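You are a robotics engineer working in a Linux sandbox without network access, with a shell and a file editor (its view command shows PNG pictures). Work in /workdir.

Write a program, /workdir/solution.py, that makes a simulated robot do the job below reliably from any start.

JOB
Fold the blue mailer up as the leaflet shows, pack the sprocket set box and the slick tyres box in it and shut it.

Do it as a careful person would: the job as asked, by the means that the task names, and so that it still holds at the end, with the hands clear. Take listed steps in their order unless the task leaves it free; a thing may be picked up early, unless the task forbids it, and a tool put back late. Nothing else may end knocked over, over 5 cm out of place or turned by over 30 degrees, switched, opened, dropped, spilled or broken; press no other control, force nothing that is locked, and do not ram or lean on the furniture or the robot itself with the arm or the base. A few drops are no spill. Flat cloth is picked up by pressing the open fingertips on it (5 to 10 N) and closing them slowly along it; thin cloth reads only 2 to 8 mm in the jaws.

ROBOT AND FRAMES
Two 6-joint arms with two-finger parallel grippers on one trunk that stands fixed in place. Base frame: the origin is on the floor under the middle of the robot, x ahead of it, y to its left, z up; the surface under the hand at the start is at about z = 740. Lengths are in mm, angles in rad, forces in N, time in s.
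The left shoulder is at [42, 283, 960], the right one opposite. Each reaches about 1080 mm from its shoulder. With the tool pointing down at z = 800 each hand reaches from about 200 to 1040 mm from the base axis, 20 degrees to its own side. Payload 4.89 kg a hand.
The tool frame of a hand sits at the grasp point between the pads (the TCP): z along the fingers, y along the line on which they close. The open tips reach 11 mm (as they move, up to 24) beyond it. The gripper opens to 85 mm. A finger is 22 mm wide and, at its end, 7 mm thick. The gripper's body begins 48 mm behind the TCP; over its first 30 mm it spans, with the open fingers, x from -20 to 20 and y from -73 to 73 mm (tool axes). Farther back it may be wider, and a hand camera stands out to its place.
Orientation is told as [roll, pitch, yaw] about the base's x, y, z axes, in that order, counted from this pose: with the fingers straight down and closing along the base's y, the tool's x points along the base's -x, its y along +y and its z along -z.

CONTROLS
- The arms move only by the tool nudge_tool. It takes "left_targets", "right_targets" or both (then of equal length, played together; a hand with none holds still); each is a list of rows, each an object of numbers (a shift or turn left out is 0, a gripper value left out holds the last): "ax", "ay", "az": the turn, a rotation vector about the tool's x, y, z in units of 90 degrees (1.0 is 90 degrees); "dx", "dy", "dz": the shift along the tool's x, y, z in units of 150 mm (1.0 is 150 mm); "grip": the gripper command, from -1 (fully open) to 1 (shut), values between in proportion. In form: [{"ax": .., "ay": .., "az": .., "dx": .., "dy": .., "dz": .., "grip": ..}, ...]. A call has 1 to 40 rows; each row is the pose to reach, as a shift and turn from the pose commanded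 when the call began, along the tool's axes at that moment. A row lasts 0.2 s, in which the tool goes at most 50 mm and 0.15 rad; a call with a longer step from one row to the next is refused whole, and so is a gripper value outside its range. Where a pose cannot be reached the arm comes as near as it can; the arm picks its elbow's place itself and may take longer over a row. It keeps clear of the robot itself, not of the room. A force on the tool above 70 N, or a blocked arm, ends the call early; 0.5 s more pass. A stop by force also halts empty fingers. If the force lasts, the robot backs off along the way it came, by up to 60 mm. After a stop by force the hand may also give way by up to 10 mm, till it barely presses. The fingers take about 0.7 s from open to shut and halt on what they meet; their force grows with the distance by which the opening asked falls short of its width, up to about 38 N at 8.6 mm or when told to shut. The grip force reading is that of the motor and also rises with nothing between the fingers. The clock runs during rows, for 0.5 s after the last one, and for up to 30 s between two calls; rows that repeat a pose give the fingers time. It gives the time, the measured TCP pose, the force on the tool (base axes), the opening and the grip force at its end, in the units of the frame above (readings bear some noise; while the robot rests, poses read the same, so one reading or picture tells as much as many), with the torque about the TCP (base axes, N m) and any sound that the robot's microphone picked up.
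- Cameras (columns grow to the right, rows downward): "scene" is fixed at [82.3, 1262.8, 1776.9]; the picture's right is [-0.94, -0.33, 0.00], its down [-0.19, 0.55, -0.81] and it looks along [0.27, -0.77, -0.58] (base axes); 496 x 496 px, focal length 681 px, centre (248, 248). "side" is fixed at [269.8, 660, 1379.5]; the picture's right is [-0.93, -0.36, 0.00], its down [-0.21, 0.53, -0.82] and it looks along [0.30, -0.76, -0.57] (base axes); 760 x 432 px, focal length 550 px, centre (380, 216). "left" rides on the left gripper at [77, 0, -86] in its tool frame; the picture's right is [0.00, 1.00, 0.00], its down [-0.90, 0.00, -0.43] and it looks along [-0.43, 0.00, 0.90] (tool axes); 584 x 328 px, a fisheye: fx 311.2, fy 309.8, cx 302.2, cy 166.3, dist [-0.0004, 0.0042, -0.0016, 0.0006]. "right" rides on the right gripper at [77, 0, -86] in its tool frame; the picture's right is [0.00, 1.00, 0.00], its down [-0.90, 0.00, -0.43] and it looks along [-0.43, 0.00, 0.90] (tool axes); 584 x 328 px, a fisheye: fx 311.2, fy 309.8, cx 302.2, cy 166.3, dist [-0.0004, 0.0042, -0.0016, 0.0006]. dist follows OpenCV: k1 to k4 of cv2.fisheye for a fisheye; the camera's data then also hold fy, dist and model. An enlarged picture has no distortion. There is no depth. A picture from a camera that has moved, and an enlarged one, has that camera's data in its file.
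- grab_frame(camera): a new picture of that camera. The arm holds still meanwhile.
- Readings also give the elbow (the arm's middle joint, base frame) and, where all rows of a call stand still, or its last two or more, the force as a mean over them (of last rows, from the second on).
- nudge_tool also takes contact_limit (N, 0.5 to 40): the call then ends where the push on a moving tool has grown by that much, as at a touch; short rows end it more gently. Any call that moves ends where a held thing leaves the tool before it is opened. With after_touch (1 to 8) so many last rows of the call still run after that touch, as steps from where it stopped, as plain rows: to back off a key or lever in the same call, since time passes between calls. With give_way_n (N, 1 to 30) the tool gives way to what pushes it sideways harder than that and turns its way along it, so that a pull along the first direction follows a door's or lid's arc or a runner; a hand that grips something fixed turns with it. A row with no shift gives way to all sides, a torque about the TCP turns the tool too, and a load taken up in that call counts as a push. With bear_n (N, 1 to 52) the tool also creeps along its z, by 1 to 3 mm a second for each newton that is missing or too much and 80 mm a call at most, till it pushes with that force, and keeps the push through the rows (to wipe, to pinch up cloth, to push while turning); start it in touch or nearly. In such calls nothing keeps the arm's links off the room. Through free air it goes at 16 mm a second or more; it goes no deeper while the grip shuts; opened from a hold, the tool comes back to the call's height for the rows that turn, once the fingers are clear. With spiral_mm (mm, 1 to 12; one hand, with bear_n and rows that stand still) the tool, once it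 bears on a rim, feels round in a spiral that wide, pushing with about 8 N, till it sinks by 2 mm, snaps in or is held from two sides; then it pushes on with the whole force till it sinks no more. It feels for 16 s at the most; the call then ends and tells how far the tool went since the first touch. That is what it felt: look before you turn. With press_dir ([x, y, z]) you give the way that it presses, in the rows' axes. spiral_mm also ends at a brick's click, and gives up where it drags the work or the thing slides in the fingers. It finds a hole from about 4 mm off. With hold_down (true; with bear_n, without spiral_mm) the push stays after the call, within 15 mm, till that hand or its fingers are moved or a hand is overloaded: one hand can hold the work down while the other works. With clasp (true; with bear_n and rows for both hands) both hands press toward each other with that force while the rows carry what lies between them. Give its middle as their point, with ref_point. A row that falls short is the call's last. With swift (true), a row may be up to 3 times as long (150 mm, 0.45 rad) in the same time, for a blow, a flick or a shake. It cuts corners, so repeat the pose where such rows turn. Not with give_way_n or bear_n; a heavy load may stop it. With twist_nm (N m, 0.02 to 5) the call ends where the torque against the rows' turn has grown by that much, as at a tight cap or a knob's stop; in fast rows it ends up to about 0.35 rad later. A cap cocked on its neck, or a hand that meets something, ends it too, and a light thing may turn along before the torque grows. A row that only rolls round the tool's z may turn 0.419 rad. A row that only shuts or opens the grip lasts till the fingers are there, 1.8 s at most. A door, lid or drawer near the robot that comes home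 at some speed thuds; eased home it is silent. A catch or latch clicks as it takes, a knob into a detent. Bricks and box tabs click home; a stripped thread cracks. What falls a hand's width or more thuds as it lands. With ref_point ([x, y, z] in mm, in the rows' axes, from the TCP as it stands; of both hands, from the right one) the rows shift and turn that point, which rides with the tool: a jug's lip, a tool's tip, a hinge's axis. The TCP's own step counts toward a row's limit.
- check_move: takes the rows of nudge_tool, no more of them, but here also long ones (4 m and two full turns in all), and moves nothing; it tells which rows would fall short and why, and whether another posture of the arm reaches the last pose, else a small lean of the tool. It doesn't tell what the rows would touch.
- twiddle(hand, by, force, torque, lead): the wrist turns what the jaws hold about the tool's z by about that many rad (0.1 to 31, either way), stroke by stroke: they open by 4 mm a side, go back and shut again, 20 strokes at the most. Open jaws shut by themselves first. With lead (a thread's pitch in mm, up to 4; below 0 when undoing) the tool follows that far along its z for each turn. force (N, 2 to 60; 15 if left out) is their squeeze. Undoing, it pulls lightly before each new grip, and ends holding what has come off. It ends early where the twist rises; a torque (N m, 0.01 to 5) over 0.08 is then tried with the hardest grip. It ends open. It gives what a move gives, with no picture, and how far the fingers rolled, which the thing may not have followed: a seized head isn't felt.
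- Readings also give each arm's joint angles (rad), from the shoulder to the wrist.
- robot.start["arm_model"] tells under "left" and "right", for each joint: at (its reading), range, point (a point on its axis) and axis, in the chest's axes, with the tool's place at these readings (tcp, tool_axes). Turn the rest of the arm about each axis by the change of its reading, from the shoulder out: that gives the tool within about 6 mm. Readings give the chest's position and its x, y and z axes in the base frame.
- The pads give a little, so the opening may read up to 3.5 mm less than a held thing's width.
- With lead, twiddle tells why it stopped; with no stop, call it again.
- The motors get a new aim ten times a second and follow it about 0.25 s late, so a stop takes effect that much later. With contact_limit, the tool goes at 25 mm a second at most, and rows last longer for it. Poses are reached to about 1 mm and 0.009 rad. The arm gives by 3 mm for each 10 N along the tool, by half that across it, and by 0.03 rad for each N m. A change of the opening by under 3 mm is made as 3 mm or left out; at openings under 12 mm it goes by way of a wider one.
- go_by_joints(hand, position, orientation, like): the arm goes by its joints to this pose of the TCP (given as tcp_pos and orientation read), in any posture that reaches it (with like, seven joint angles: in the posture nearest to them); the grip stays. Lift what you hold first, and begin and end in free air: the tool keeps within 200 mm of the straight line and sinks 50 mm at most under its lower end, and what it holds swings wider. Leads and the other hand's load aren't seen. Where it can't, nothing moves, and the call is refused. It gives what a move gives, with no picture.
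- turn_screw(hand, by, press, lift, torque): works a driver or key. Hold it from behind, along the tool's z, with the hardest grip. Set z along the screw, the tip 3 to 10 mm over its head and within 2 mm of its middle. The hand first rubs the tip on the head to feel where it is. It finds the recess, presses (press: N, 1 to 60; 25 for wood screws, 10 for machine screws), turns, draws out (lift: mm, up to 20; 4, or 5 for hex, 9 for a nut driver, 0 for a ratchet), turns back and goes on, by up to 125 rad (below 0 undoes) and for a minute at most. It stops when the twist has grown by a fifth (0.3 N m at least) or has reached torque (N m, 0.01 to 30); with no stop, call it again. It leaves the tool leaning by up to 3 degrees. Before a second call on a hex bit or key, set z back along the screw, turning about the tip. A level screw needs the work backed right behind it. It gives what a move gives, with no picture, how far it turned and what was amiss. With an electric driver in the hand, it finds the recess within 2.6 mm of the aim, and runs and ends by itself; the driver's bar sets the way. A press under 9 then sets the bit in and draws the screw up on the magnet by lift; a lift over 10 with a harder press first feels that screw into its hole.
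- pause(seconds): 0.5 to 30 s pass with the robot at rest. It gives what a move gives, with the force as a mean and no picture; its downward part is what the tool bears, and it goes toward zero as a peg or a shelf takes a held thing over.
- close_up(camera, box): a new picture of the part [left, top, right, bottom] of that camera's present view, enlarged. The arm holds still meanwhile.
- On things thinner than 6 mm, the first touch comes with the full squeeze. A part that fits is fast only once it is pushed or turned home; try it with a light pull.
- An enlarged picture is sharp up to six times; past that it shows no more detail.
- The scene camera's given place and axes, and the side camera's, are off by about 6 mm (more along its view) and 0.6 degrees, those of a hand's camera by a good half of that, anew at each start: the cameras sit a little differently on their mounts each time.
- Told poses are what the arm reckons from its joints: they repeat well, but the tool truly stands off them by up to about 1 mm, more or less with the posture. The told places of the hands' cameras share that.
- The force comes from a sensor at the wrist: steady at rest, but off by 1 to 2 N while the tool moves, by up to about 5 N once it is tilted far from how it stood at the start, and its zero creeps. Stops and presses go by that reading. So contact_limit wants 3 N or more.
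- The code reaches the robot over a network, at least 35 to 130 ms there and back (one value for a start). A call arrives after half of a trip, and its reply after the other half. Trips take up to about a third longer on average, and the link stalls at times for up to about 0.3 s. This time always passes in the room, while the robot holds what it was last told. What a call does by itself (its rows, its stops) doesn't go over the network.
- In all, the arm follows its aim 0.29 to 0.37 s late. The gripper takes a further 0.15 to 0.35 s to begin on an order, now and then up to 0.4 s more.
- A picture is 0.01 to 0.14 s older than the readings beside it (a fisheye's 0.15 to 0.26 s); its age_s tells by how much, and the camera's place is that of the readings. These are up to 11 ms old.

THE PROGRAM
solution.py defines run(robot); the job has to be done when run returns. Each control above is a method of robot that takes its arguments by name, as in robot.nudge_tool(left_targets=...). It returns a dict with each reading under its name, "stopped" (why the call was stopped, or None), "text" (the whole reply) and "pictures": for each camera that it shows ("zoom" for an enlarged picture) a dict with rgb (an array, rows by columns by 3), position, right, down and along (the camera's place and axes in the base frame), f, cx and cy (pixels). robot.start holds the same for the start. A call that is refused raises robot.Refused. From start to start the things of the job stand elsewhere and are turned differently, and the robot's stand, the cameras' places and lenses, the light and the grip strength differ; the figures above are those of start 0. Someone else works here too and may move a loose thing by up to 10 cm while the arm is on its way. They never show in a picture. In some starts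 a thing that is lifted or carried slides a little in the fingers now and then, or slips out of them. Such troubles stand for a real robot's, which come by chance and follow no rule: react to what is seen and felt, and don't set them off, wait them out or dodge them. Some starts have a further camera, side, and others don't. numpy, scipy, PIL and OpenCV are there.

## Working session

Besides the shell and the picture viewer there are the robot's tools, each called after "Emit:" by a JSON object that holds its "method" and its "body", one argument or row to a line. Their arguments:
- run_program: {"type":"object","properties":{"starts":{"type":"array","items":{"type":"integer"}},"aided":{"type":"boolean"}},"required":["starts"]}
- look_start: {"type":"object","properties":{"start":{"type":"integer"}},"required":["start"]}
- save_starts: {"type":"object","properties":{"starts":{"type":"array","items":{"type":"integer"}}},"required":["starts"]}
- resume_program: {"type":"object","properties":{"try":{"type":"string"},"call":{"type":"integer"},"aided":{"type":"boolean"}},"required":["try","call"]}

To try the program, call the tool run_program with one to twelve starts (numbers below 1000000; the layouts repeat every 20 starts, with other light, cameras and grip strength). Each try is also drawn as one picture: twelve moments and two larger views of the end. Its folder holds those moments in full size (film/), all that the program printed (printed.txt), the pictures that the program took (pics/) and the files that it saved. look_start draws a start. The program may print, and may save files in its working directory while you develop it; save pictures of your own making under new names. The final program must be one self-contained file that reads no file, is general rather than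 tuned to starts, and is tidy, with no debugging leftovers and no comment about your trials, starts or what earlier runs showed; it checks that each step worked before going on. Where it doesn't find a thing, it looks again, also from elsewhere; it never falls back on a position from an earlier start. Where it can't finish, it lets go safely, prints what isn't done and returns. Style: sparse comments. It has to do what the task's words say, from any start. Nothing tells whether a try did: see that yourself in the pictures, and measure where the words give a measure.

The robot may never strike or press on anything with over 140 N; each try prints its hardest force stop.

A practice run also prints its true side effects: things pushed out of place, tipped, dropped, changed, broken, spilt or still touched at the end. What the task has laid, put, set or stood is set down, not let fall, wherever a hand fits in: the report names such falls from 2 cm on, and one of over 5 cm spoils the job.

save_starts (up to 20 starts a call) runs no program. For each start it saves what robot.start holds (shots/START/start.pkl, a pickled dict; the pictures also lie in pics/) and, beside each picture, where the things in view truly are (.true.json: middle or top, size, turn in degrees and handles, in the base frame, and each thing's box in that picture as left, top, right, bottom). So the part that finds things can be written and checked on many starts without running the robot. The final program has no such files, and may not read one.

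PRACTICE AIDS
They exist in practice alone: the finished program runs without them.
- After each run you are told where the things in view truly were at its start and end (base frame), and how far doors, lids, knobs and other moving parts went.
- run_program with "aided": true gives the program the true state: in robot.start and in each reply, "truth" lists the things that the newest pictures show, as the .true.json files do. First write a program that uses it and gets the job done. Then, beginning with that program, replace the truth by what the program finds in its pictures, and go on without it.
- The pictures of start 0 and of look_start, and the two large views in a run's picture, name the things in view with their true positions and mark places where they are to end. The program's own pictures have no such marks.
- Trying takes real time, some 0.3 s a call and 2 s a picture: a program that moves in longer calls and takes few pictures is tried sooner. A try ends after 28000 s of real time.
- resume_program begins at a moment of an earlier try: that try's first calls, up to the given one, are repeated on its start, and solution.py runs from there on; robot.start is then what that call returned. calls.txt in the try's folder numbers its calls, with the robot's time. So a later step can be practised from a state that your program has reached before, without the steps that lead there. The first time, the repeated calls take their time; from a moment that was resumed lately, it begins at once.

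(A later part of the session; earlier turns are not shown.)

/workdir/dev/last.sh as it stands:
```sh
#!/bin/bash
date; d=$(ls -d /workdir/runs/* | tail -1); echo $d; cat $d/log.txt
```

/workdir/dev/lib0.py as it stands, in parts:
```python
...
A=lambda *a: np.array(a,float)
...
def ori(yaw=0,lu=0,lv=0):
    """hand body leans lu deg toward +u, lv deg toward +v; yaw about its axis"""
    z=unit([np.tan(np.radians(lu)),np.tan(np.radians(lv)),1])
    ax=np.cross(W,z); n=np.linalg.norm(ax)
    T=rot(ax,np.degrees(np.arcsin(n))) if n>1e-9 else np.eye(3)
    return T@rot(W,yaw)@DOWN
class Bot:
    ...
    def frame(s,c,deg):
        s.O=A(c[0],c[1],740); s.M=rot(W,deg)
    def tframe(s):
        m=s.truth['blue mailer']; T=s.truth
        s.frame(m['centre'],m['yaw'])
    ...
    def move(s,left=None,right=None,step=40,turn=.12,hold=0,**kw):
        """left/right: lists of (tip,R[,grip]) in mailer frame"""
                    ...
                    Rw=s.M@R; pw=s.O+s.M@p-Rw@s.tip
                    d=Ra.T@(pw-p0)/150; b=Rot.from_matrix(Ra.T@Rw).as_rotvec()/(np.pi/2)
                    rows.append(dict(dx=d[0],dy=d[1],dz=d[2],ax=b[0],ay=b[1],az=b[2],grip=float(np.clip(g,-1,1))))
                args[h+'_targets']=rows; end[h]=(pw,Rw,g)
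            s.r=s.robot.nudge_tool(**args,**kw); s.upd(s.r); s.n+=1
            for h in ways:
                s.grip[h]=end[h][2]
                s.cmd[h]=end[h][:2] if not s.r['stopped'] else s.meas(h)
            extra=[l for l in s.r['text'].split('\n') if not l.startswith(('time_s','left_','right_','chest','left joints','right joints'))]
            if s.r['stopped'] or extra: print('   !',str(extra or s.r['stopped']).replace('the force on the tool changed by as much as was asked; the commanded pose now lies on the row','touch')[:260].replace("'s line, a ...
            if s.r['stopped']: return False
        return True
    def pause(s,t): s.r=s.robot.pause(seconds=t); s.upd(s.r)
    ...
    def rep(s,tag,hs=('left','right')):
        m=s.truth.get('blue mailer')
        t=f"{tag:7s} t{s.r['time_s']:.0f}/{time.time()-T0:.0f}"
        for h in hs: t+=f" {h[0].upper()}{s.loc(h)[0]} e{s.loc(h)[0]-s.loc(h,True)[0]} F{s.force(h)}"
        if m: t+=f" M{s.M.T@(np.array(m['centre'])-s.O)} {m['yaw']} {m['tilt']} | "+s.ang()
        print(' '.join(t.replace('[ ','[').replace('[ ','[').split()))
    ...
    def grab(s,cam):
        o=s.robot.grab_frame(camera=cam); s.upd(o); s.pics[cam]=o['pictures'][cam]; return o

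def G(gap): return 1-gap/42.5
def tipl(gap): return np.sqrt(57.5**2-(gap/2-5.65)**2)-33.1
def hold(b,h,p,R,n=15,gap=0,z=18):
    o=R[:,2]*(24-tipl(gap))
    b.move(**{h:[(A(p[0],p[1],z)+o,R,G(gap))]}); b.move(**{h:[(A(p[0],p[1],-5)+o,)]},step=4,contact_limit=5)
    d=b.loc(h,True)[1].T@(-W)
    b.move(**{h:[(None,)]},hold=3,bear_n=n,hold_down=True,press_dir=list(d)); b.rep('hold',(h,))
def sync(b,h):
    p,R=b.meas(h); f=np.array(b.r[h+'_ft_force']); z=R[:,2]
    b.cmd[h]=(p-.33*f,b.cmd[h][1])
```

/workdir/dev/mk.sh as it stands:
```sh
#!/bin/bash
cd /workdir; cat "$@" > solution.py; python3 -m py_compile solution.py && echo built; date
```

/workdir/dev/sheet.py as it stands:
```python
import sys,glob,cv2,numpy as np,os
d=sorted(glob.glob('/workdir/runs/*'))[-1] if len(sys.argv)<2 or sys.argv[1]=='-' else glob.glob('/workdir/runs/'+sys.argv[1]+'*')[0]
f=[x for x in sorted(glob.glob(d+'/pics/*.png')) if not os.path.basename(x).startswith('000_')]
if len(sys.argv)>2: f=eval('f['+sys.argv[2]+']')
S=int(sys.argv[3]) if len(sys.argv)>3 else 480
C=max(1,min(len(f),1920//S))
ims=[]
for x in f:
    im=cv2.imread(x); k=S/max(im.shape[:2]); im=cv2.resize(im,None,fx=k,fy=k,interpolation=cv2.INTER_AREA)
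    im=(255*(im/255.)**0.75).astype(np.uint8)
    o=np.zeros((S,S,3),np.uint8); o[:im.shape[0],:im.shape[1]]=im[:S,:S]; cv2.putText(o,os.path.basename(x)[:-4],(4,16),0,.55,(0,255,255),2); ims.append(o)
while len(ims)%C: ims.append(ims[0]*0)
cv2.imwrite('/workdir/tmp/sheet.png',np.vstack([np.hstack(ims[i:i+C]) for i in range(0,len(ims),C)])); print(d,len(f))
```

Emit:
{"method": "run_program", "body": {
  "starts": [13],
  "aided": true
}}

```text
start 13: the program ran to its end; ended at 79 s after 32 calls; force stops 0; side effects: none; picture: runs/009_start13/film.png
truly, at the start (base frame, mm): blue mailer middle [451.0, -15.0, 741.0], turned -83.0 degrees; sprocket set box middle [577.0, 275.0, 749.0], turned 129.0 degrees; blue mailer inside top [455.0, -14.0, 743.0], turned -83.0 degrees; slick tyres box middle [509.0, -392.0, 749.0], turned 1.0 degrees; blue mailer right inner wall middle [474.0, -197.0, 741.0], turned to -0.0 degrees (shut 90.0, open 0.0); blue mailer right wall top middle [469.0, -163.0, 741.0], turned to -0.0 degrees (shut 90.0, open 0.0); blue mailer right back ear middle [544.0, -106.0, 741.0], turned to 0.0 degrees (shut 90.0, open 0.0); blue mailer left lid wing middle [602.0, 100.0, 741.0], turned to 0.0 degrees (shut 90.0, open 0.0); blue mailer right outer wall middle [465.0, -129.0, 741.0], turned to -0.0 degrees (shut 90.0, open 0.0); blue mailer right lid wing middle [626.0, -88.0, 741.0], turned to 0.0 degrees (shut 90.0, open 0.0); blue mailer left back ear middle [519.0, 97.0, 741.0], turned to 0.0 degrees (shut 90.0, open 0.0); blue mailer right front ear middle [383.0, -127.0, 741.0], turned to -0.0 degrees (shut 90.0, open 0.0); blue mailer tuck flap middle [691.0, 16.0, 741.0], turned to -0.0 degrees (shut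 90.0, open 0.0); blue mailer left inner wall middle [428.0, 168.0, 741.0], turned to -0.0 degrees (shut 90.0, open 0.0); blue mailer left wall top middle [432.0, 134.0, 741.0], turned to -0.0 degrees (shut 90.0, open 0.0); blue mailer lid middle [614.0, 6.0, 741.0], turned to -0.0 degrees (shut 90.0, open 0.0)
truly, at the end (base frame, mm): blue mailer middle [451.0, -15.0, 742.0], turned -83.0 degrees; sprocket set box middle [577.0, 275.0, 749.0], turned 129.0 degrees; blue mailer inside top [455.0, -14.0, 743.0], turned -83.0 degrees; slick tyres box middle [509.0, -392.0, 749.0], turned 1.0 degrees; blue mailer right outer wall middle [466.0, -129.0, 742.0], turned to 0.0 degrees (shut 90.0, open 0.0); blue mailer right back ear middle [545.0, -106.0, 742.0], turned to 0.0 degrees (shut 90.0, open 0.0); blue mailer right wall top middle [470.0, -163.0, 742.0], turned to -0.0 degrees (shut 90.0, open 0.0); blue mailer right inner wall middle [475.0, -197.0, 742.0], turned to -0.0 degrees (shut 90.0, open 0.0); blue mailer right front ear middle [384.0, -127.0, 742.0], turned to -0.0 degrees (shut 90.0, open 0.0); blue mailer back wall middle [534.0, -4.0, 742.0], turned to 0.0 degrees (shut 90.0, open 0.0); blue mailer right lid wing middle [626.0, -88.0, 742.0], turned to -0.0 degrees (shut 90.0, open 0.0); blue mailer front wall middle [369.0, -25.0, 742.0], turned to 0.0 degrees (shut 90.0, open 0.0); blue mailer left inner wall middle [428.0, 168.0, 742.0], turned to -0.0 degrees (shut 90.0, open 0.0); blue mailer lid middle [615.0, 6.0, 742.0], turned to -0.0 degrees (shut 90.0, open 0.0); blue mailer left wall top middle [432.0, 134.0, 742.0], turned to -0.0 degrees (shut 90.0, open 0.0); blue mailer left outer wall middle [437.0, 100.0, 742.0], turned to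 0.1 degrees (shut 90.0, open 0.0)
truly, parts that move: blue mailer right inner wall turns from 90 (shut) to 0 (open) degrees: -0 at the start, -0 to -0 on the way, -0 at the end; blue mailer right wall top turns from 90 (shut) to 0 (open) degrees: -0 at the start, -0 to -0 on the way, -0 at the end; blue mailer right back ear turns from 90 (shut) to 0 (open) degrees: 0 at the start, 0 to 0 on the way, 0 at the end; blue mailer left lid wing turns from 90 (shut) to 0 (open) degrees: 0 at the start, 0 to 0 on the way, 0 at the end; blue mailer right outer wall turns from 90 (shut) to 0 (open) degrees: -0 at the start, -0 to -0 on the way, 0 at the end; blue mailer right lid wing turns from 90 (shut) to 0 (open) degrees: 0 at the start, 0 to 0 on the way, -0 at the end; blue mailer left back ear turns from 90 (shut) to 0 (open) degrees: 0 at the start, 0 to 0.1 on the way, 0.1 at the end; blue mailer right front ear turns from 90 (shut) to 0 (open) degrees: -0 at the start, -0 to -0 on the way, -0 at the end
```

```bash
cd /workdir; dev/last.sh; python3 dev/sheet.py - 1: 760
```

```text
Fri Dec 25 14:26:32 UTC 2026
/workdir/runs/009_start13
start t0/1 L[-271.3 256.7 297.7] e[0. 0. 0.] F[0. 0. 0.] R[341.5 94. 267.6] e[0. 0. 0.] F[0. 0. 0.] M[0. 0. 1.] -83.0 0 |
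   ! ["stopped in row 6 (left hand): touch"]
hold t8/13 L[-44.8 15.2 3.9] e[-0.1 0. -1.3] F[0.2 -4.8 34.4] M[0. 0. 1.] -83.0 0 |
   ! ["stopped in row 5 (right hand): touch"]
touchR t11/19 R[29. -133.3 0.1] e[0. 0. 0.] F[0. -0.7 -0.2] M[0. 0. 1.] -83.0 0 |
edge t14/26 R[30.7 -124.4 0.5] e[0.7 0.6 0.1] F[-0.5 -5.8 -0.7] M[0. 0. 1.] -83.0 0 |
a20 t17/34 R[29.6 -117.1 22.3] e[-0.4 1.5 0.2] F[-0.4 -0.1 -1.2] M[0. 0. 1.] -83.0 0 |
a41 t19/39 R[29.8 -94.9 41.4] e[-0.2 10.5 -0.9] F[-0.2 -1.1 -0.8] M[0. 0. 1.] -83.0 0 |
x t22/46 R[29.5 -75.4 34.7] e[-0.5 -0.4 -0.3] F[-0. -0.2 -0.8] M[0. 0. 1.] -83.0 0 |
rel t24/50 R[29.9 -105.3 25.1] e[-0.1 -0.3 0.1] F[0.3 0.3 0. ] M[0. 0. 1.] -83.0 0 |
v-64 t27/55 R[30. -63.8 29.9] e[0. 0.2 -0.1] F[-0.6 -1.1 -0.9] M[0. 0. 1.] -83.0 0 |
rel t28/58 R[30.3 -100. 29.7] e[0.3 -0. -0.3] F[-0. -1. -0.3] M[0. 0. 1.] -83.0 0 |
v-50 t31/64 R[29.8 -50.6 29.6] e[-0.2 -0.6 -0.4] F[0.6 -0.3 -1.1] M[0. 0. 1.] -83.0 0 |
rel t33/67 R[29.7 -100.1 29.6] e[-0.3 -0.1 -0.4] F[0.2 -0.9 -0.1] M[0. 0. 1.] -83.0 0 |
v-38 t37/74 R[30. -38.6 29.6] e[-0. -0.6 -0.4] F[0.3 -1.1 -0.3] M[0. 0. 1.] -83.0 0 |
rel t39/78 R[30. -100.6 30.1] e[0. -0.6 0.1] F[0. 0. -0.6] M[0. 0. 1.] -83.0 0 |
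v-28 t42/85 R[29.5 -27.9 29.9] e[-0.5 0.1 -0.1] F[-0.9 -0.7 -0.7] M[0. 0. 1.] -83.0 0 |
rel t44/91 R[30.2 -100.1 29.5] e[0.2 -0.1 -0.5] F[-0.3 -0.5 -0.6] M[0. 0. 1.] -83.0 0 |
pause t55/117 L[-44.8 16.1 3.9] e[-0. 1. -1.3] F[-0.1 -2.5 34. ] R[30.3 -100. 29.5] e[0.3 -0. -0.5] F[-0.2 -0.9 -0.7] M[0. 0. 1.] -83.0 0 |
v-28 t59/126 R[29.7 -28. 30. ] e[-0.3 -0. 0. ] F[0.2 -1. -0.8] M[0. 0. 1.] -83.0 0 |
held t64/137 R[29.7 -28. 30. ] e[-0.3 -0. 0. ] F[-0. -1.1 -0.7] M[0. 0. 1.] -83.0 0 |
rel t66/144 R[30. -100.1 30.2] e[-0. -0.1 0.2] F[-0.3 -0.4 -0.9] M[0.1 1. 1. ] -83.0 0 |
pause t70/154 R[30. -100. 30.2] e[0. 0. 0.2] F[-0.5 -0.7 -0.9] M[0.1 1. 1. ] -83.0 0 |
photo t75/161 L[-199.4 28.1 199.9] e[0.6 -1.9 -0.1] F[1.1 0.8 1.4] R[99.8 30.1 119.8] e[-0.2 0.1 -0.2] F[0.3 -1.4 -0.6] M[0. 0. 2.] -83.0 0 |
photo t79/170 L[-199.4 28. 199.9] e[0.6 -2. -0.1] F[1.1 0.6 1.2] R[99.9 30.2 120. ] e[-0.1 0.2 0. ] F[-0. -0.3 -0.2] M[0. 0. 2.] -83.0 0 |
/workdir/runs/009_start13 4
```

View /workdir/tmp/sheet.png

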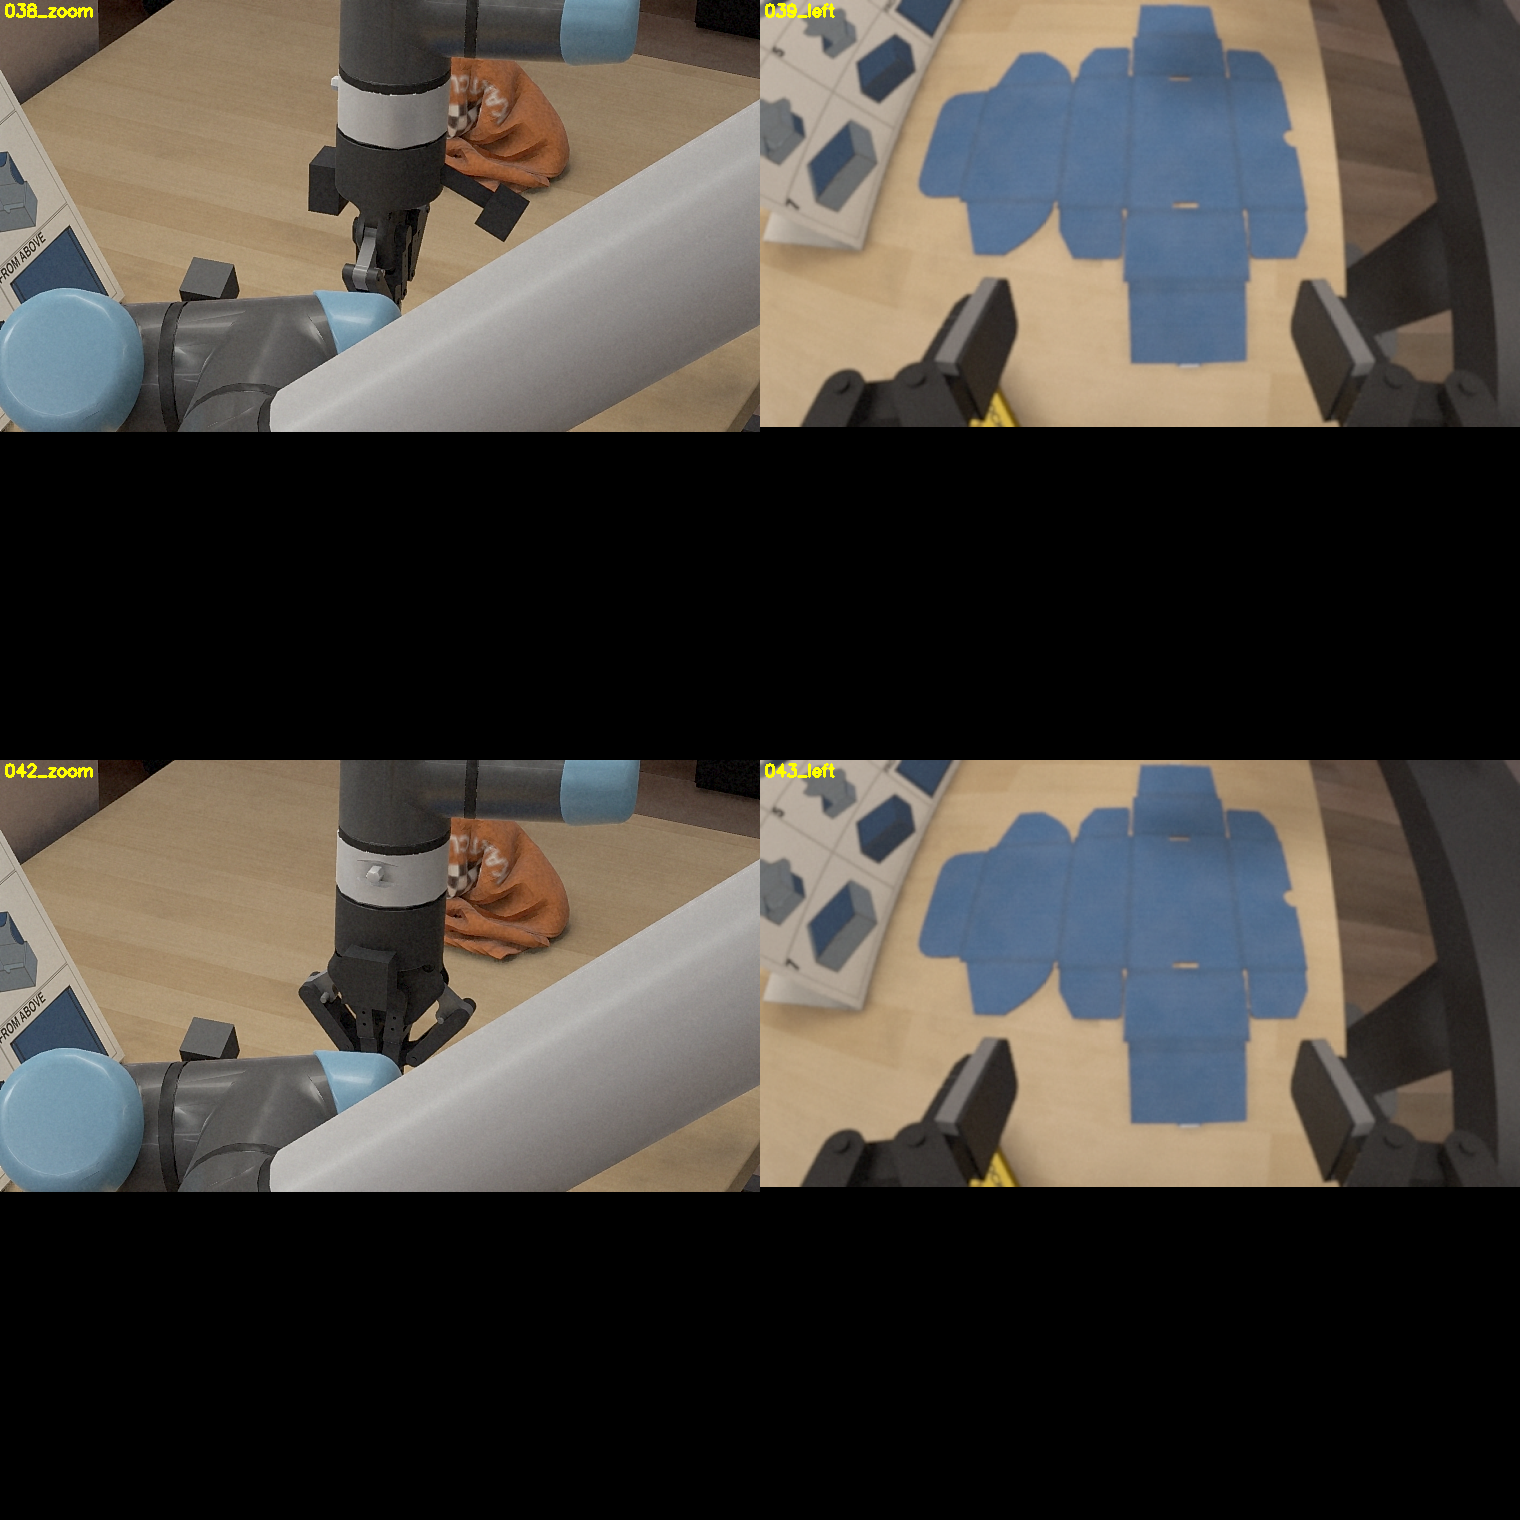

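```bash
cd /workdir; head -10 runs/009_start13/calls.txt; cat > dev/e1.py <<'E'
def run(robot):
    b=Bot(robot); b.frame((451,-15),-83); r=('right',); u=30; b.rep('start')
    z0=0.3
    b.move(right=[((u,-124,z0),),((u,-118.5,z0),)],step=3,hold=2); b.rep('edge',r)
    def arc(a,pre):
        t=np.radians(a); return ((u,-51.5-11-(62.5-pre)*np.cos(t),z0+(62.5-pre)*np.sin(t)),)
    for a in (4,8,12,18,24,32,42,52):
        b.move(right=[arc(a,6.5)],step=3,hold=2); b.rep(f'a{a}',r)
    b.move(right=[((u,-85,43),),((u,-75,35),)],step=4,hold=2); b.rep('x',r)
    if b.truth['front wall']['now']<40: return
    b.move(right=[((u,-112,25),)],step=10,hold=3); b.rep('rel',r)
    for v in (-64,-50,-38,-28):
        b.move(right=[((u,-80,30),),((u,v,30),)],step=8,hold=4); b.rep(f'v{v}',r)
        b.move(right=[((u,-100,30),)],step=15,hold=2); b.rep('rel',r)
    b.pause(10); b.rep('pause')
    b.move(right=[((u,-80,30),),((u,v,30),)],step=8,hold=4); b.rep(f'v{v}',r)
    b.pause(5); b.rep('held',r)
    b.move(right=[((u,-100,30),)],step=15,hold=2); b.rep('rel',r)
    b.pause(3); b.rep('pause',r)
E
dev/mk.sh dev/lib0.py dev/e1.py
```

```text
1 0.1 s grab_frame
2 3.2 s nudge_tool
3 4.8 s nudge_tool
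4 6.5 s nudge_tool
5 8.1 s nudge_tool
6 9.4 s nudge_tool
7 11.0 s nudge_tool
8 12.3 s nudge_tool
9 14.1 s nudge_tool
10 16.9 s nudge_tool
built
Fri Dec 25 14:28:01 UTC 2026
```

Emit:
{"method": "resume_program", "body": {
  "try": "009_start13",
  "call": 8,
  "aided": true
}}

```text
start 13: the program ran to its end; ended at 30 s after 10 calls; force stops 0; side effects: spares mailer is still touched; picture: runs/010_start13/film.png
truly, at the start (base frame, mm): blue mailer middle [451.0, -15.0, 741.0], turned -83.0 degrees; sprocket set box middle [577.0, 275.0, 749.0], turned 129.0 degrees; blue mailer inside top [455.0, -14.0, 743.0], turned -83.0 degrees; slick tyres box middle [509.0, -392.0, 749.0], turned 1.0 degrees; blue mailer right inner wall middle [474.0, -197.0, 741.0], turned to -0.0 degrees (shut 90.0, open 0.0); blue mailer right wall top middle [469.0, -163.0, 741.0], turned to -0.0 degrees (shut 90.0, open 0.0); blue mailer right back ear middle [544.0, -106.0, 741.0], turned to 0.0 degrees (shut 90.0, open 0.0); blue mailer left lid wing middle [602.0, 100.0, 741.0], turned to 0.0 degrees (shut 90.0, open 0.0); blue mailer right outer wall middle [465.0, -129.0, 741.0], turned to -0.0 degrees (shut 90.0, open 0.0); blue mailer right lid wing middle [626.0, -88.0, 741.0], turned to 0.0 degrees (shut 90.0, open 0.0); blue mailer left back ear middle [519.0, 97.0, 741.0], turned to 0.0 degrees (shut 90.0, open 0.0); blue mailer right front ear middle [383.0, -127.0, 741.0], turned to -0.0 degrees (shut 90.0, open 0.0); blue mailer tuck flap middle [691.0, 16.0, 741.0], turned to -0.0 degrees (shut 90.0, open 0.0); blue mailer left inner wall middle [428.0, 168.0, 741.0], turned to -0.0 degrees (shut 90.0, open 0.0); blue mailer left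 wall top middle [432.0, 134.0, 741.0], turned to -0.0 degrees (shut 90.0, open 0.0); blue mailer lid middle [614.0, 6.0, 741.0], turned to -0.0 degrees (shut 90.0, open 0.0)
truly, at the end (base frame, mm): blue mailer middle [454.0, -14.0, 741.0], turned -82.0 degrees; sprocket set box middle [577.0, 275.0, 749.0], turned 129.0 degrees; blue mailer inside top [458.0, -14.0, 743.0], turned -82.0 degrees; slick tyres box middle [509.0, -392.0, 749.0], turned 1.0 degrees; blue mailer left outer wall middle [437.0, 100.0, 741.0], turned to 0.1 degrees (shut 90.0, open 0.0); blue mailer front wall middle [372.0, -26.0, 742.0], turned to 0.1 degrees (shut 90.0, open 0.0); blue mailer left back ear middle [520.0, 99.0, 742.0], turned to 0.1 degrees (shut 90.0, open 0.0); blue mailer back wall middle [536.0, -2.0, 741.0], turned to 0.0 degrees (shut 90.0, open 0.0); blue mailer right front ear middle [388.0, -128.0, 742.0], turned to 0.0 degrees (shut 90.0, open 0.0); blue mailer left wall top middle [432.0, 134.0, 742.0], turned to -0.0 degrees (shut 90.0, open 0.0); blue mailer left front ear middle [358.0, 75.0, 742.0], turned to 0.0 degrees (shut 90.0, open 0.0); blue mailer left inner wall middle [427.0, 168.0, 742.0], turned to -0.0 degrees (shut 90.0, open 0.0); blue mailer right outer wall middle [470.0, -128.0, 742.0], turned to 0.3 degrees (shut 90.0, open 0.0); blue mailer left lid wing middle [603.0, 103.0, 742.0], turned to 0.0 degrees (shut 90.0, open 0.0); blue mailer right wall top middle [475.0, -163.0, 742.0], turned to -0.0 degrees (shut 90.0, open 0.0); blue mailer lid middle [617.0, 9.0, 742.0], turned to -0.0 degrees (shut 90.0, open 0.0)
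truly, parts that move: blue mailer right inner wall turns from 90 (shut) to 0 (open) degrees: -0 at the start, -0 to -0 on the way, -0 at the end; blue mailer right wall top turns from 90 (shut) to 0 (open) degrees: -0 at the start, -0 to -0 on the way, -0 at the end; blue mailer right back ear turns from 90 (shut) to 0 (open) degrees: 0 at the start, 0 to 0 on the way, 0 at the end; blue mailer left lid wing turns from 90 (shut) to 0 (open) degrees: 0 at the start, 0 to 0 on the way, 0 at the end; blue mailer right outer wall turns from 90 (shut) to 0 (open) degrees: -0 at the start, -0 to 0.3 on the way, 0.3 at the end; blue mailer right lid wing turns from 90 (shut) to 0 (open) degrees: 0 at the start, 0 to 0 on the way, 0 at the end; blue mailer left back ear turns from 90 (shut) to 0 (open) degrees: 0 at the start, 0 to 0.1 on the way, 0.1 at the end; blue mailer right front ear turns from 90 (shut) to 0 (open) degrees: -0 at the start, -0 to -0 on the way, 0 at the end
```

```bash
cd /workdir; dev/last.sh
```

```text
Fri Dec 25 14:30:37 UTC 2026
/workdir/runs/010_start13
start t12/22 L[-44.9 15. 3.9] e[0. 0. 0.] F[0.5 -4.9 34.4] R[30.3 -125. 0.7] e[0. 0. 0.] F[-0.2 -0.7 -0.7] M[0. 0. 1.] -83.0 0 |
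edge t14/27 R[31.2 -122.4 0.3] e[1.2 -3.9 0. ] F[2.7 -11.9 2.1] M[-0.7 2.1 1. ] -82.0 0 |
a4 t16/31 R[31.4 -122. 2.9] e[1.4 -3.6 -1.3] F[3.6 -9.1 -1.2] M[-0.7 2.1 1. ] -82.0 0 | FW2
a8 t17/35 R[31.2 -121.6 6.8] e[1.2 -3.7 -1.3] F[2.7 -8.7 -2.4] M[-0.7 2.1 1. ] -82.0 0 | FW6
a12 t19/39 R[31.3 -120.6 10.1] e[1.3 -3.4 -1.8] F[3.6 -8.5 -1.8] M[-0.7 2.1 1. ] -82.0 0 | FW9
a18 t20/43 R[31.3 -119.3 15.5] e[1.3 -3.6 -2.1] F[2.2 -9.2 -2.6] M[-0.6 3.1 1. ] -82.0 0 | FW13
a24 t22/46 R[30.2 -113.6 22.7] e[0.2 0. -0.4] F[0. -0.6 -0.8] M[-0.6 3.1 1. ] -82.0 0 |
a32 t24/50 R[30.3 -109.9 30.1] e[0.3 0.1 0.1] F[0.1 -1.1 -1.2] M[-0.6 3.1 1. ] -82.0 0 |
a42 t26/54 R[30. -104.3 37.3] e[-0. -0.2 -0.5] F[0.7 -0.9 -0.7] M[-0.6 3.1 1. ] -82.0 0 |
a52 t28/58 R[30.2 -96.8 44.4] e[0.2 0.2 -0. ] F[-0.4 -1.4 -0.6] M[-0.6 3.1 1. ] -82.0 0 |
x t30/64 R[30.4 -74.9 34.7] e[0.4 0.1 -0.3] F[0.3 -1.1 -0.3] M[-0.6 3.1 1. ] -82.0 0 |
```

```bash
cd /workdir; cat > dev/e1.py <<'E'
def run(robot):
    b=Bot(robot); b.tframe(); b.grab('side'); b.rep('start')
    RL=ori(-90,-30,25); RR=ori(0,0,0); r=('right',); u=30
    b.move(left=[((u,15,150),RL,1)],right=[((u,-132,120),RR,1)],hold=1)
    hold(b,'left',(u,15),RL,45,z=22)
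    z0=0.2
    b.move(right=[((u,-132,10),),((u,-130,z0),),((u,-124,z0),),((u,-116,z0),)],step=30,hold=1); b.rep('edge',r)
    def arc(a,pre,R=None):
        t=np.radians(a); return ((u,-51.5-11-(62.5-pre)*np.cos(t),z0+(62.5-pre)*np.sin(t)),R)
    for k in ((4,8,12),(16,20,24),(30,36),(44,52)):
        b.move(right=[arc(a,9) for a in k],step=10); b.rep(f'a{k[-1]}',r)
    R2=ori(0,0,-25)
    b.move(right=[((u,-85,41),),((u,-72,35),R2)],step=6,hold=2); b.rep('x',r)
    if b.truth['front wall']['now']<40: return
    b.move(right=[((u,-112,25),)],step=10,hold=3); b.rep('rel',r)
    for v in (-64,-50,-38,-28):
        b.move(right=[((u,-80,25),),((u,v,25),)],step=8,hold=4); b.rep(f'v{v}',r)
        b.move(right=[((u,-100,25),)],step=15,hold=2); b.rep('rel',r)
    b.pause(10); b.rep('pause')
    b.move(right=[((u,-80,25),),((u,v,25),)],step=8,hold=4); b.rep(f'v{v}',r)
    b.pause(5); b.rep('held',r)
    b.move(right=[((u,-100,25),)],step=15,hold=2); b.rep('rel',r)
    b.pause(3); b.rep('pause',r)
E
dev/mk.sh dev/lib0.py dev/e1.py
```

```text
built
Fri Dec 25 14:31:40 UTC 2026
```

Emit:
{"method": "run_program", "body": {
  "starts": [13],
  "aided": true
}}

```text
start 13: the program ran to its end; ended at 18 s after 11 calls; force stops 1, the hardest at 70 N; side effects: spares mailer is still touched; picture: runs/011_start13/film.png
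truly, at the start (base frame, mm): blue mailer middle [451.0, -15.0, 741.0], turned -83.0 degrees; sprocket set box middle [577.0, 275.0, 749.0], turned 129.0 degrees; blue mailer inside top [455.0, -14.0, 743.0], turned -83.0 degrees; slick tyres box middle [509.0, -392.0, 749.0], turned 1.0 degrees; blue mailer right inner wall middle [474.0, -197.0, 741.0], turned to -0.0 degrees (shut 90.0, open 0.0); blue mailer right wall top middle [469.0, -163.0, 741.0], turned to -0.0 degrees (shut 90.0, open 0.0); blue mailer right back ear middle [544.0, -106.0, 741.0], turned to 0.0 degrees (shut 90.0, open 0.0); blue mailer left lid wing middle [602.0, 100.0, 741.0], turned to 0.0 degrees (shut 90.0, open 0.0); blue mailer right outer wall middle [465.0, -129.0, 741.0], turned to -0.0 degrees (shut 90.0, open 0.0); blue mailer right lid wing middle [626.0, -88.0, 741.0], turned to 0.0 degrees (shut 90.0, open 0.0); blue mailer left back ear middle [519.0, 97.0, 741.0], turned to 0.0 degrees (shut 90.0, open 0.0); blue mailer right front ear middle [383.0, -127.0, 741.0], turned to -0.0 degrees (shut 90.0, open 0.0); blue mailer tuck flap middle [691.0, 16.0, 741.0], turned to -0.0 degrees (shut 90.0, open 0.0); blue mailer left inner wall middle [428.0, 168.0, 741.0], turned to -0.0 degrees (shut 90.0, open 0.0); blue mailer left wall top middle [432.0, 134.0, 741.0], turned to -0.0 degrees (shut 90.0, open 0.0); blue mailer lid middle [614.0, 6.0, 741.0], turned to -0.0 degrees (shut 90.0, open 0.0)
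truly, at the end (base frame, mm): blue mailer middle [456.0, -14.0, 741.0], turned -82.0 degrees; sprocket set box middle [577.0, 275.0, 749.0], turned 129.0 degrees; blue mailer inside top [460.0, -14.0, 743.0], turned -82.0 degrees; slick tyres box middle [509.0, -392.0, 749.0], turned 1.0 degrees; blue mailer front wall middle [374.0, -25.0, 742.0], turned to 0.2 degrees (shut 90.0, open 0.0); blue mailer back wall middle [539.0, -3.0, 742.0], turned to 0.0 degrees (shut 90.0, open 0.0); blue mailer right front ear middle [389.0, -127.0, 742.0], turned to 0.0 degrees (shut 90.0, open 0.0); blue mailer right outer wall middle [471.0, -128.0, 742.0], turned to 0.0 degrees (shut 90.0, open 0.0); blue mailer right back ear middle [551.0, -105.0, 742.0], turned to 0.1 degrees (shut 90.0, open 0.0); blue mailer right wall top middle [476.0, -163.0, 742.0], turned to -0.0 degrees (shut 90.0, open 0.0); blue mailer left back ear middle [524.0, 98.0, 742.0], turned to 0.0 degrees (shut 90.0, open 0.0); blue mailer left outer wall middle [441.0, 100.0, 742.0], turned to 0.1 degrees (shut 90.0, open 0.0); blue mailer left front ear middle [362.0, 77.0, 742.0], turned to 0.3 degrees (shut 90.0, open 0.0); blue mailer lid middle [619.0, 7.0, 742.0], turned to 0.0 degrees (shut 90.0, open 0.0); blue mailer right lid wing middle [632.0, -87.0, 742.0], turned to 0.0 degrees (shut 90.0, open 0.0); blue mailer right inner wall middle [480.0, -196.0, 742.0], turned to -0.0 degrees (shut 90.0, open 0.0)
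truly, parts that move: blue mailer right inner wall turns from 90 (shut) to 0 (open) degrees: -0 at the start, -0 to -0 on the way, -0 at the end; blue mailer right wall top turns from 90 (shut) to 0 (open) degrees: -0 at the start, -0 to -0 on the way, -0 at the end; blue mailer right back ear turns from 90 (shut) to 0 (open) degrees: 0 at the start, 0 to 0.1 on the way, 0.1 at the end; blue mailer left lid wing turns from 90 (shut) to 0 (open) degrees: 0 at the start, 0 to 0 on the way, 0 at the end; blue mailer right outer wall turns from 90 (shut) to 0 (open) degrees: -0 at the start, -0 to 0.2 on the way, 0 at the end; blue mailer right lid wing turns from 90 (shut) to 0 (open) degrees: 0 at the start, 0 to 0 on the way, 0 at the end; blue mailer left back ear turns from 90 (shut) to 0 (open) degrees: 0 at the start, 0 to 0 on the way, 0 at the end; blue mailer right front ear turns from 90 (shut) to 0 (open) degrees: -0 at the start, -0 to -0 on the way, 0 at the end
```

```bash
cd /workdir; dev/last.sh
```

```text
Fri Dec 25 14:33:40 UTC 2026
/workdir/runs/011_start13
start t0/1 L[-271.3 256.7 297.7] e[0. 0. 0.] F[0. 0. 0.] R[341.5 94. 267.6] e[0. 0. 0.] F[0. 0. 0.] M[0. 0. 1.] -83.0 0 |
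   ! ["stopped in row 6 (left hand): touch"]
hold t9/17 L[30.2 15.3 7.5] e[0.1 0.4 -1.3] F[-3.3 -8.8 45. ] M[0. 0. 1.] -83.0 0 |
   ! ['stops so far: 1, the hardest at 70 N', 'stopped in row 8 (left hand): the force on the tool passed its limit at 70 N (the readings are from after the stop); the commanded pose is now the measured one']
edge t11/24 R[30.3 -121.7 0.4] e[0. 0. 0.] F[0.1 0.2 0.9] M[-0.6 3.1 1. ] -83.0 0 |
   ! ['stops so far: 1, the hardest at 70 N']
a12 t12/28 R[31. -118. 9.8] e[1. -3.2 -1.5] F[0. -5.5 -2. ] M[-0.3 6.1 2. ] -82.0 0 | FW6
   ! ['stops so far: 1, the hardest at 70 N']
a24 t14/30 R[30.3 -112.1 21.7] e[0.3 -0.7 -0.3] F[0.4 -1.1 -1.3] M[-0.4 5.1 1. ] -82.0 0 |
   ! ['stops so far: 1, the hardest at 70 N']
a36 t15/33 R[30.3 -106.9 31.5] e[0.3 -1.1 -0.1] F[-0.4 -1. -0.3] M[-0.4 5.1 1. ] -82.0 0 |
   ! ['stops so far: 1, the hardest at 70 N']
a52 t16/35 R[30.2 -96.1 42. ] e[0.2 -0.7 -0.4] F[-0.4 -1.2 -0.4] M[-0.4 5.1 1. ] -82.0 0 |
   ! ['stops so far: 1, the hardest at 70 N']
x t18/41 R[29.9 -73. 33.9] e[-0.1 -1. -1.1] F[0.4 -0.8 0.1] M[-0.4 5.1 1. ] -82.0 0 |
```

```bash
cd /workdir; sed -i "s/if not l.startswith(('time_s',/if not l.startswith(('stops so far','time_s',/" dev/lib0.py; cat > dev/e1.py <<'E'
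def run(robot):
    b=Bot(robot); b.tframe(); b.grab('side'); b.rep('start')
    RL=ori(-90,-30,0); RR=ori(0,0,0); r=('right',); u=0
    b.move(left=[((u,28,150),RL,1)],right=[((u,-132,120),RR,G(36))],hold=1)
    hold(b,'left',(u,28),RL,38,z=20)
    z0=0.2-24+tipl(36)
    b.move(right=[((u,-132,10),),((u,-130,z0),),((u,-125,z0),),((u,-121,z0),),((u,-117,z0),)],step=30,hold=1); b.rep('edge')
    def arc(a,pre,R=None):
        t=np.radians(a); return ((u,-51.5-11-(62.5-pre)*np.cos(t),z0+(62.5-pre)*np.sin(t)),R)
    for k in ((4,8,12),(16,20,24),(30,36),(44,52)):
        b.move(right=[arc(a,8.5) for a in k],step=10); b.rep(f'a{k[-1]}')
    R2=ori(0,0,-25)
    b.move(right=[((u,-85,41),),((u,-72,35),R2)],step=6,hold=2); b.rep('x',r)
    if b.truth['front wall']['now']<40: return
    b.move(right=[((u,-112,25),)],step=10,hold=3); b.rep('rel',r)
    for v in (-64,-50,-42,-34):
        b.move(right=[((u,-80,25),),((u,v,25),)],step=8,hold=4); b.rep(f'v{v}',r)
        b.move(right=[((u,-100,25),)],step=15,hold=2); b.rep('rel',r)
    b.pause(10); b.rep('pause')
    b.move(right=[((u,-80,25),),((u,v,25),)],step=8,hold=4); b.rep(f'v{v}',r)
    b.pause(5); b.rep('held',r)
    b.move(right=[((u,-100,25),)],step=15,hold=2); b.rep('rel',r)
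    b.pause(3); b.rep('pause',r)
E
dev/mk.sh dev/lib0.py dev/e1.py
```

```text
built
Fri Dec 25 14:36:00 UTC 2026
```

Emit:
{"method": "run_program", "body": {
  "starts": [13],
  "aided": true
}}

```text
start 13: the program ran to its end; ended at 65 s after 25 calls; force stops 0; side effects: spares mailer is still touched; picture: runs/012_start13/film.png
truly, at the start (base frame, mm): blue mailer middle [451.0, -15.0, 741.0], turned -83.0 degrees; sprocket set box middle [577.0, 275.0, 749.0], turned 129.0 degrees; blue mailer inside top [455.0, -14.0, 743.0], turned -83.0 degrees; slick tyres box middle [509.0, -392.0, 749.0], turned 1.0 degrees; blue mailer right inner wall middle [474.0, -197.0, 741.0], turned to -0.0 degrees (shut 90.0, open 0.0); blue mailer right wall top middle [469.0, -163.0, 741.0], turned to -0.0 degrees (shut 90.0, open 0.0); blue mailer right back ear middle [544.0, -106.0, 741.0], turned to 0.0 degrees (shut 90.0, open 0.0); blue mailer left lid wing middle [602.0, 100.0, 741.0], turned to 0.0 degrees (shut 90.0, open 0.0); blue mailer right outer wall middle [465.0, -129.0, 741.0], turned to -0.0 degrees (shut 90.0, open 0.0); blue mailer right lid wing middle [626.0, -88.0, 741.0], turned to 0.0 degrees (shut 90.0, open 0.0); blue mailer left back ear middle [519.0, 97.0, 741.0], turned to 0.0 degrees (shut 90.0, open 0.0); blue mailer right front ear middle [383.0, -127.0, 741.0], turned to -0.0 degrees (shut 90.0, open 0.0); blue mailer tuck flap middle [691.0, 16.0, 741.0], turned to -0.0 degrees (shut 90.0, open 0.0); blue mailer left inner wall middle [428.0, 168.0, 741.0], turned to -0.0 degrees (shut 90.0, open 0.0); blue mailer left wall top middle [432.0, 134.0, 741.0], turned to -0.0 degrees (shut 90.0, open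 0.0); blue mailer lid middle [614.0, 6.0, 741.0], turned to -0.0 degrees (shut 90.0, open 0.0)
truly, at the end (base frame, mm): blue mailer middle [455.0, -15.0, 741.0], turned -83.0 degrees; sprocket set box middle [577.0, 275.0, 749.0], turned 129.0 degrees; blue mailer inside top [459.0, -15.0, 743.0], turned -83.0 degrees; slick tyres box middle [509.0, -392.0, 749.0], turned 1.0 degrees; blue mailer front wall middle [397.0, -23.0, 772.0], turned to 75.9 degrees (shut 90.0, open 0.0); blue mailer back wall middle [538.0, -4.0, 741.0], turned to 0.1 degrees (shut 90.0, open 0.0); blue mailer left back ear middle [523.0, 97.0, 742.0], turned to 0.1 degrees (shut 90.0, open 0.0); blue mailer left outer wall middle [441.0, 99.0, 742.0], turned to 0.4 degrees (shut 90.0, open 0.0); blue mailer left front ear middle [384.0, 79.0, 771.0], turned to 0.0 degrees (shut 90.0, open 0.0); blue mailer right front ear middle [410.0, -124.0, 771.0], turned to 0.0 degrees (shut 90.0, open 0.0); blue mailer right back ear middle [549.0, -106.0, 742.0], turned to 0.1 degrees (shut 90.0, open 0.0); blue mailer right outer wall middle [470.0, -129.0, 742.0], turned to 0.1 degrees (shut 90.0, open 0.0); blue mailer lid middle [618.0, 6.0, 742.0], turned to -0.1 degrees (shut 90.0, open 0.0); blue mailer left wall top middle [436.0, 134.0, 742.0], turned to -0.0 degrees (shut 90.0, open 0.0); blue mailer left lid wing middle [606.0, 100.0, 742.0], turned to -0.0 degrees (shut 90.0, open 0.0); blue mailer right wall top middle [474.0, -164.0, 742.0], turned to -0.0 degrees (shut 90.0, open 0.0)
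truly, parts that move: blue mailer right inner wall turns from 90 (shut) to 0 (open) degrees: -0 at the start, -0 to -0 on the way, -0 at the end; blue mailer right wall top turns from 90 (shut) to 0 (open) degrees: -0 at the start, -0 to -0 on the way, -0 at the end; blue mailer right back ear turns from 90 (shut) to 0 (open) degrees: 0 at the start, 0 to 0.1 on the way, 0.1 at the end; blue mailer left lid wing turns from 90 (shut) to 0 (open) degrees: 0 at the start, 0 to 0 on the way, -0 at the end; blue mailer right outer wall turns from 90 (shut) to 0 (open) degrees: -0 at the start, -0 to 0.1 on the way, 0.1 at the end; blue mailer right lid wing turns from 90 (shut) to 0 (open) degrees: 0 at the start, 0 to 0 on the way, 0 at the end; blue mailer left back ear turns from 90 (shut) to 0 (open) degrees: 0 at the start, 0 to 0.1 on the way, 0.1 at the end; blue mailer right front ear turns from 90 (shut) to 0 (open) degrees: -0 at the start, -0 to -0 on the way, 0 at the end
```

```bash
cd /workdir; dev/last.sh
```

```text
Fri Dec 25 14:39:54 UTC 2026
/workdir/runs/012_start13
start t0/1 L[-271.3 256.7 297.7] e[0. 0. 0.] F[0. 0. 0.] R[341.5 94. 267.6] e[0. 0. 0.] F[0. 0. 0.] M[0. 0. 1.] -83.0 0 |
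   ! ["stopped in row 6 (left hand): touch"]
hold t8/14 L[-0.2 28.3 7.6] e[-0.1 -0. -0.7] F[-2.4 -5.4 36.7] M[0. 0. 1.] -83.0 0 |
edge t11/20 L[-0.2 29.5 7.4] e[-0.1 1.1 -0.9] F[-2.3 -1.8 38. ] R[-0.9 -123.2 -0.5] e[-0.9 -6.2 0.2] F[0.3 -15.3 2.9] M[0.1 1. 1. ] -83.0 0 |
a12 t12/25 L[0.2 30.1 7.5] e[0.3 1.7 -0.7] F[-2.2 -0.2 37.8] R[-0.7 -122.1 8.5] e[-0.7 -6.8 -2. ] F[0. -14.7 -1.4] M[0.2 2. 1. ] -83.0 0 | FW8
a24 t14/28 L[0. 30.8 7.5] e[0.1 2.4 -0.7] F[-1.9 1.3 37.2] R[-0.3 -118.4 20.2] e[-0.3 -6.6 -1. ] F[2.2 -16.5 0.9] M[0.2 2. 1. ] -83.0 0 | FW19
a36 t15/32 L[0. 30.9 7.5] e[0.1 2.5 -0.7] F[-1.9 2.1 37.2] R[-0.5 -113.6 31.3] e[-0.5 -7.4 0.3] F[2. -18.5 5.2] M[0.4 3. 1. ] -83.0 0 | FW30
a52 t16/35 L[0.1 31. 7.5] e[0.2 2.6 -0.7] F[-1.6 2.5 36.8] R[-0.8 -102.4 45.5] e[-0.8 -6.6 3.7] F[0.3 -18.9 12.9] M[0.4 3. 1. ] -83.0 0 | FW47
   ! ['stopped in row 4 (right hand): the held thing left the tool; the commanded pose is now the measured one']
x t17/38 R[-0.6 -89.3 42.2] e[0. 0. 0.] F[0.2 -2.6 -1.7] M[0.4 3. 1. ] -83.0 0 | FW62
rel t19/43 R[-1. -111.4 26.6] e[-1. 0.6 1.6] F[-0.6 -1.1 -0.3] M[0.4 3. 1. ] -83.0 0 | FW34
v-64 t22/51 R[-0.9 -63.3 26.8] e[-0.9 0.7 1.8] F[0. -3.7 0.7] M[0.5 4. 1. ] -83.0 0 | FW86 LOW1
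rel t24/55 R[-0.6 -99.9 26.4] e[-0.6 0.1 1.4] F[-0. -0.4 -0.7] M[0.5 4. 1. ] -83.0 0 | FW49 LOW1
v-50 t27/63 R[-0.7 -51.2 25.6] e[-0.7 -1.2 0.6] F[0.2 -7. -1.5] M[0.5 4. 1. ] -83.0 0 | FW108 LOW1
rel t29/69 R[-0.8 -99. 26.6] e[-0.8 1. 1.6] F[0.5 -1.1 -0.6] M[0.5 4. 1. ] -83.0 0 | FW54 LOW1
v-42 t32/77 R[-0.8 -42.8 25.9] e[-0.8 -0.8 0.9] F[0.1 -6.4 0.6] M[0.5 4. 1. ] -83.0 0 | FW123 LOW1
rel t34/82 R[-0.4 -99.2 26.6] e[-0.4 0.8 1.6] F[0.3 -0.9 -0.2] M[0.5 4. 1. ] -83.0 0 | FW63 LOW1
v-34 t37/91 R[-1.6 -38.9 26.3] e[-1.6 -4.9 1.3] F[0. -19.4 3.8] M[0.5 4. 1. ] -83.0 0 | FW129
rel t39/96 R[-0.5 -99.8 26.6] e[-0.5 0.2 1.6] F[-0.2 -0.8 -0.5] M[0.5 4. 1. ] -83.0 0 | FW70
pause t50/115 L[0.1 32. 7.6] e[0.2 3.6 -0.6] F[-1.9 3.7 36.6] R[-0.4 -99.7 26.6] e[-0.4 0.3 1.6] F[-0.1 -0.7 -0.8] M[0.5 4. 1. ] -83.0 0 | FW70
v-34 t53/124 R[-1.2 -38.8 26.3] e[-1.2 -4.8 1.3] F[-1.4 -18.3 2.1] M[0.5 4. 1. ] -83.0 0 | FW129
held t59/137 R[-1.1 -38.6 26.3] e[-1.1 -4.6 1.3] F[-1.3 -17.5 2. ] M[0.5 4. 1. ] -83.0 0 | FW129
rel t61/143 R[-1.3 -99.4 26.7] e[-1.3 0.6 1.7] F[0.5 -0.6 -0.6] M[0.5 4. 1. ] -83.0 0 | FW76
pause t65/150 R[-1.1 -99.3 26.7] e[-1.1 0.7 1.7] F[0.6 -0.8 -0.7] M[0.5 4. 1. ] -83.0 0 | FW76
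```

```bash
cd /workdir; cat > dev/e1.py <<'E'
def run(robot):
    b=Bot(robot); b.frame((455,-15),-83); r=('right',); u=0; b.rep('start'); sync(b,'left')
    RL=ori(-90,-30,0)
    b.move(left=[((0,28,30),),((0,100,30),)])
    hold(b,'left',(0,100),RL,20,z=14)
    def at(a,rad=35):
        t=np.radians(a); n=A(0,-np.sin(t),-np.cos(t)); d=A(0,-np.cos(t),np.sin(t))
        R=ori(0,0,-min(25,max(0,175-a)))
        c=A(0,-51.5,1.5)+d*rad+n*1.5     # contact on the outer face
        return (c+R[:,0]*11+R[:,2]*1.5,R)
    def test(a,dw):
        b.move(right=[at(x) for x in range(75,a,10)]+[at(a)],step=15,hold=1); b.rep(f'a{a}',r)
        if dw: b.pause(dw); b.rep(f'w{dw}',r)
        b.move(right=[at(x) for x in range(a,55,-20)],step=30,hold=2); b.rep('rel',r)
    test(125,0); test(125,20); test(140,0); test(140,5); test(155,0); test(155,5); test(168,0); test(168,5)
    b.pause(20); b.rep('rest')
E
dev/mk.sh dev/lib0.py dev/e1.py
```

```text
built
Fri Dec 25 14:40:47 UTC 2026
```

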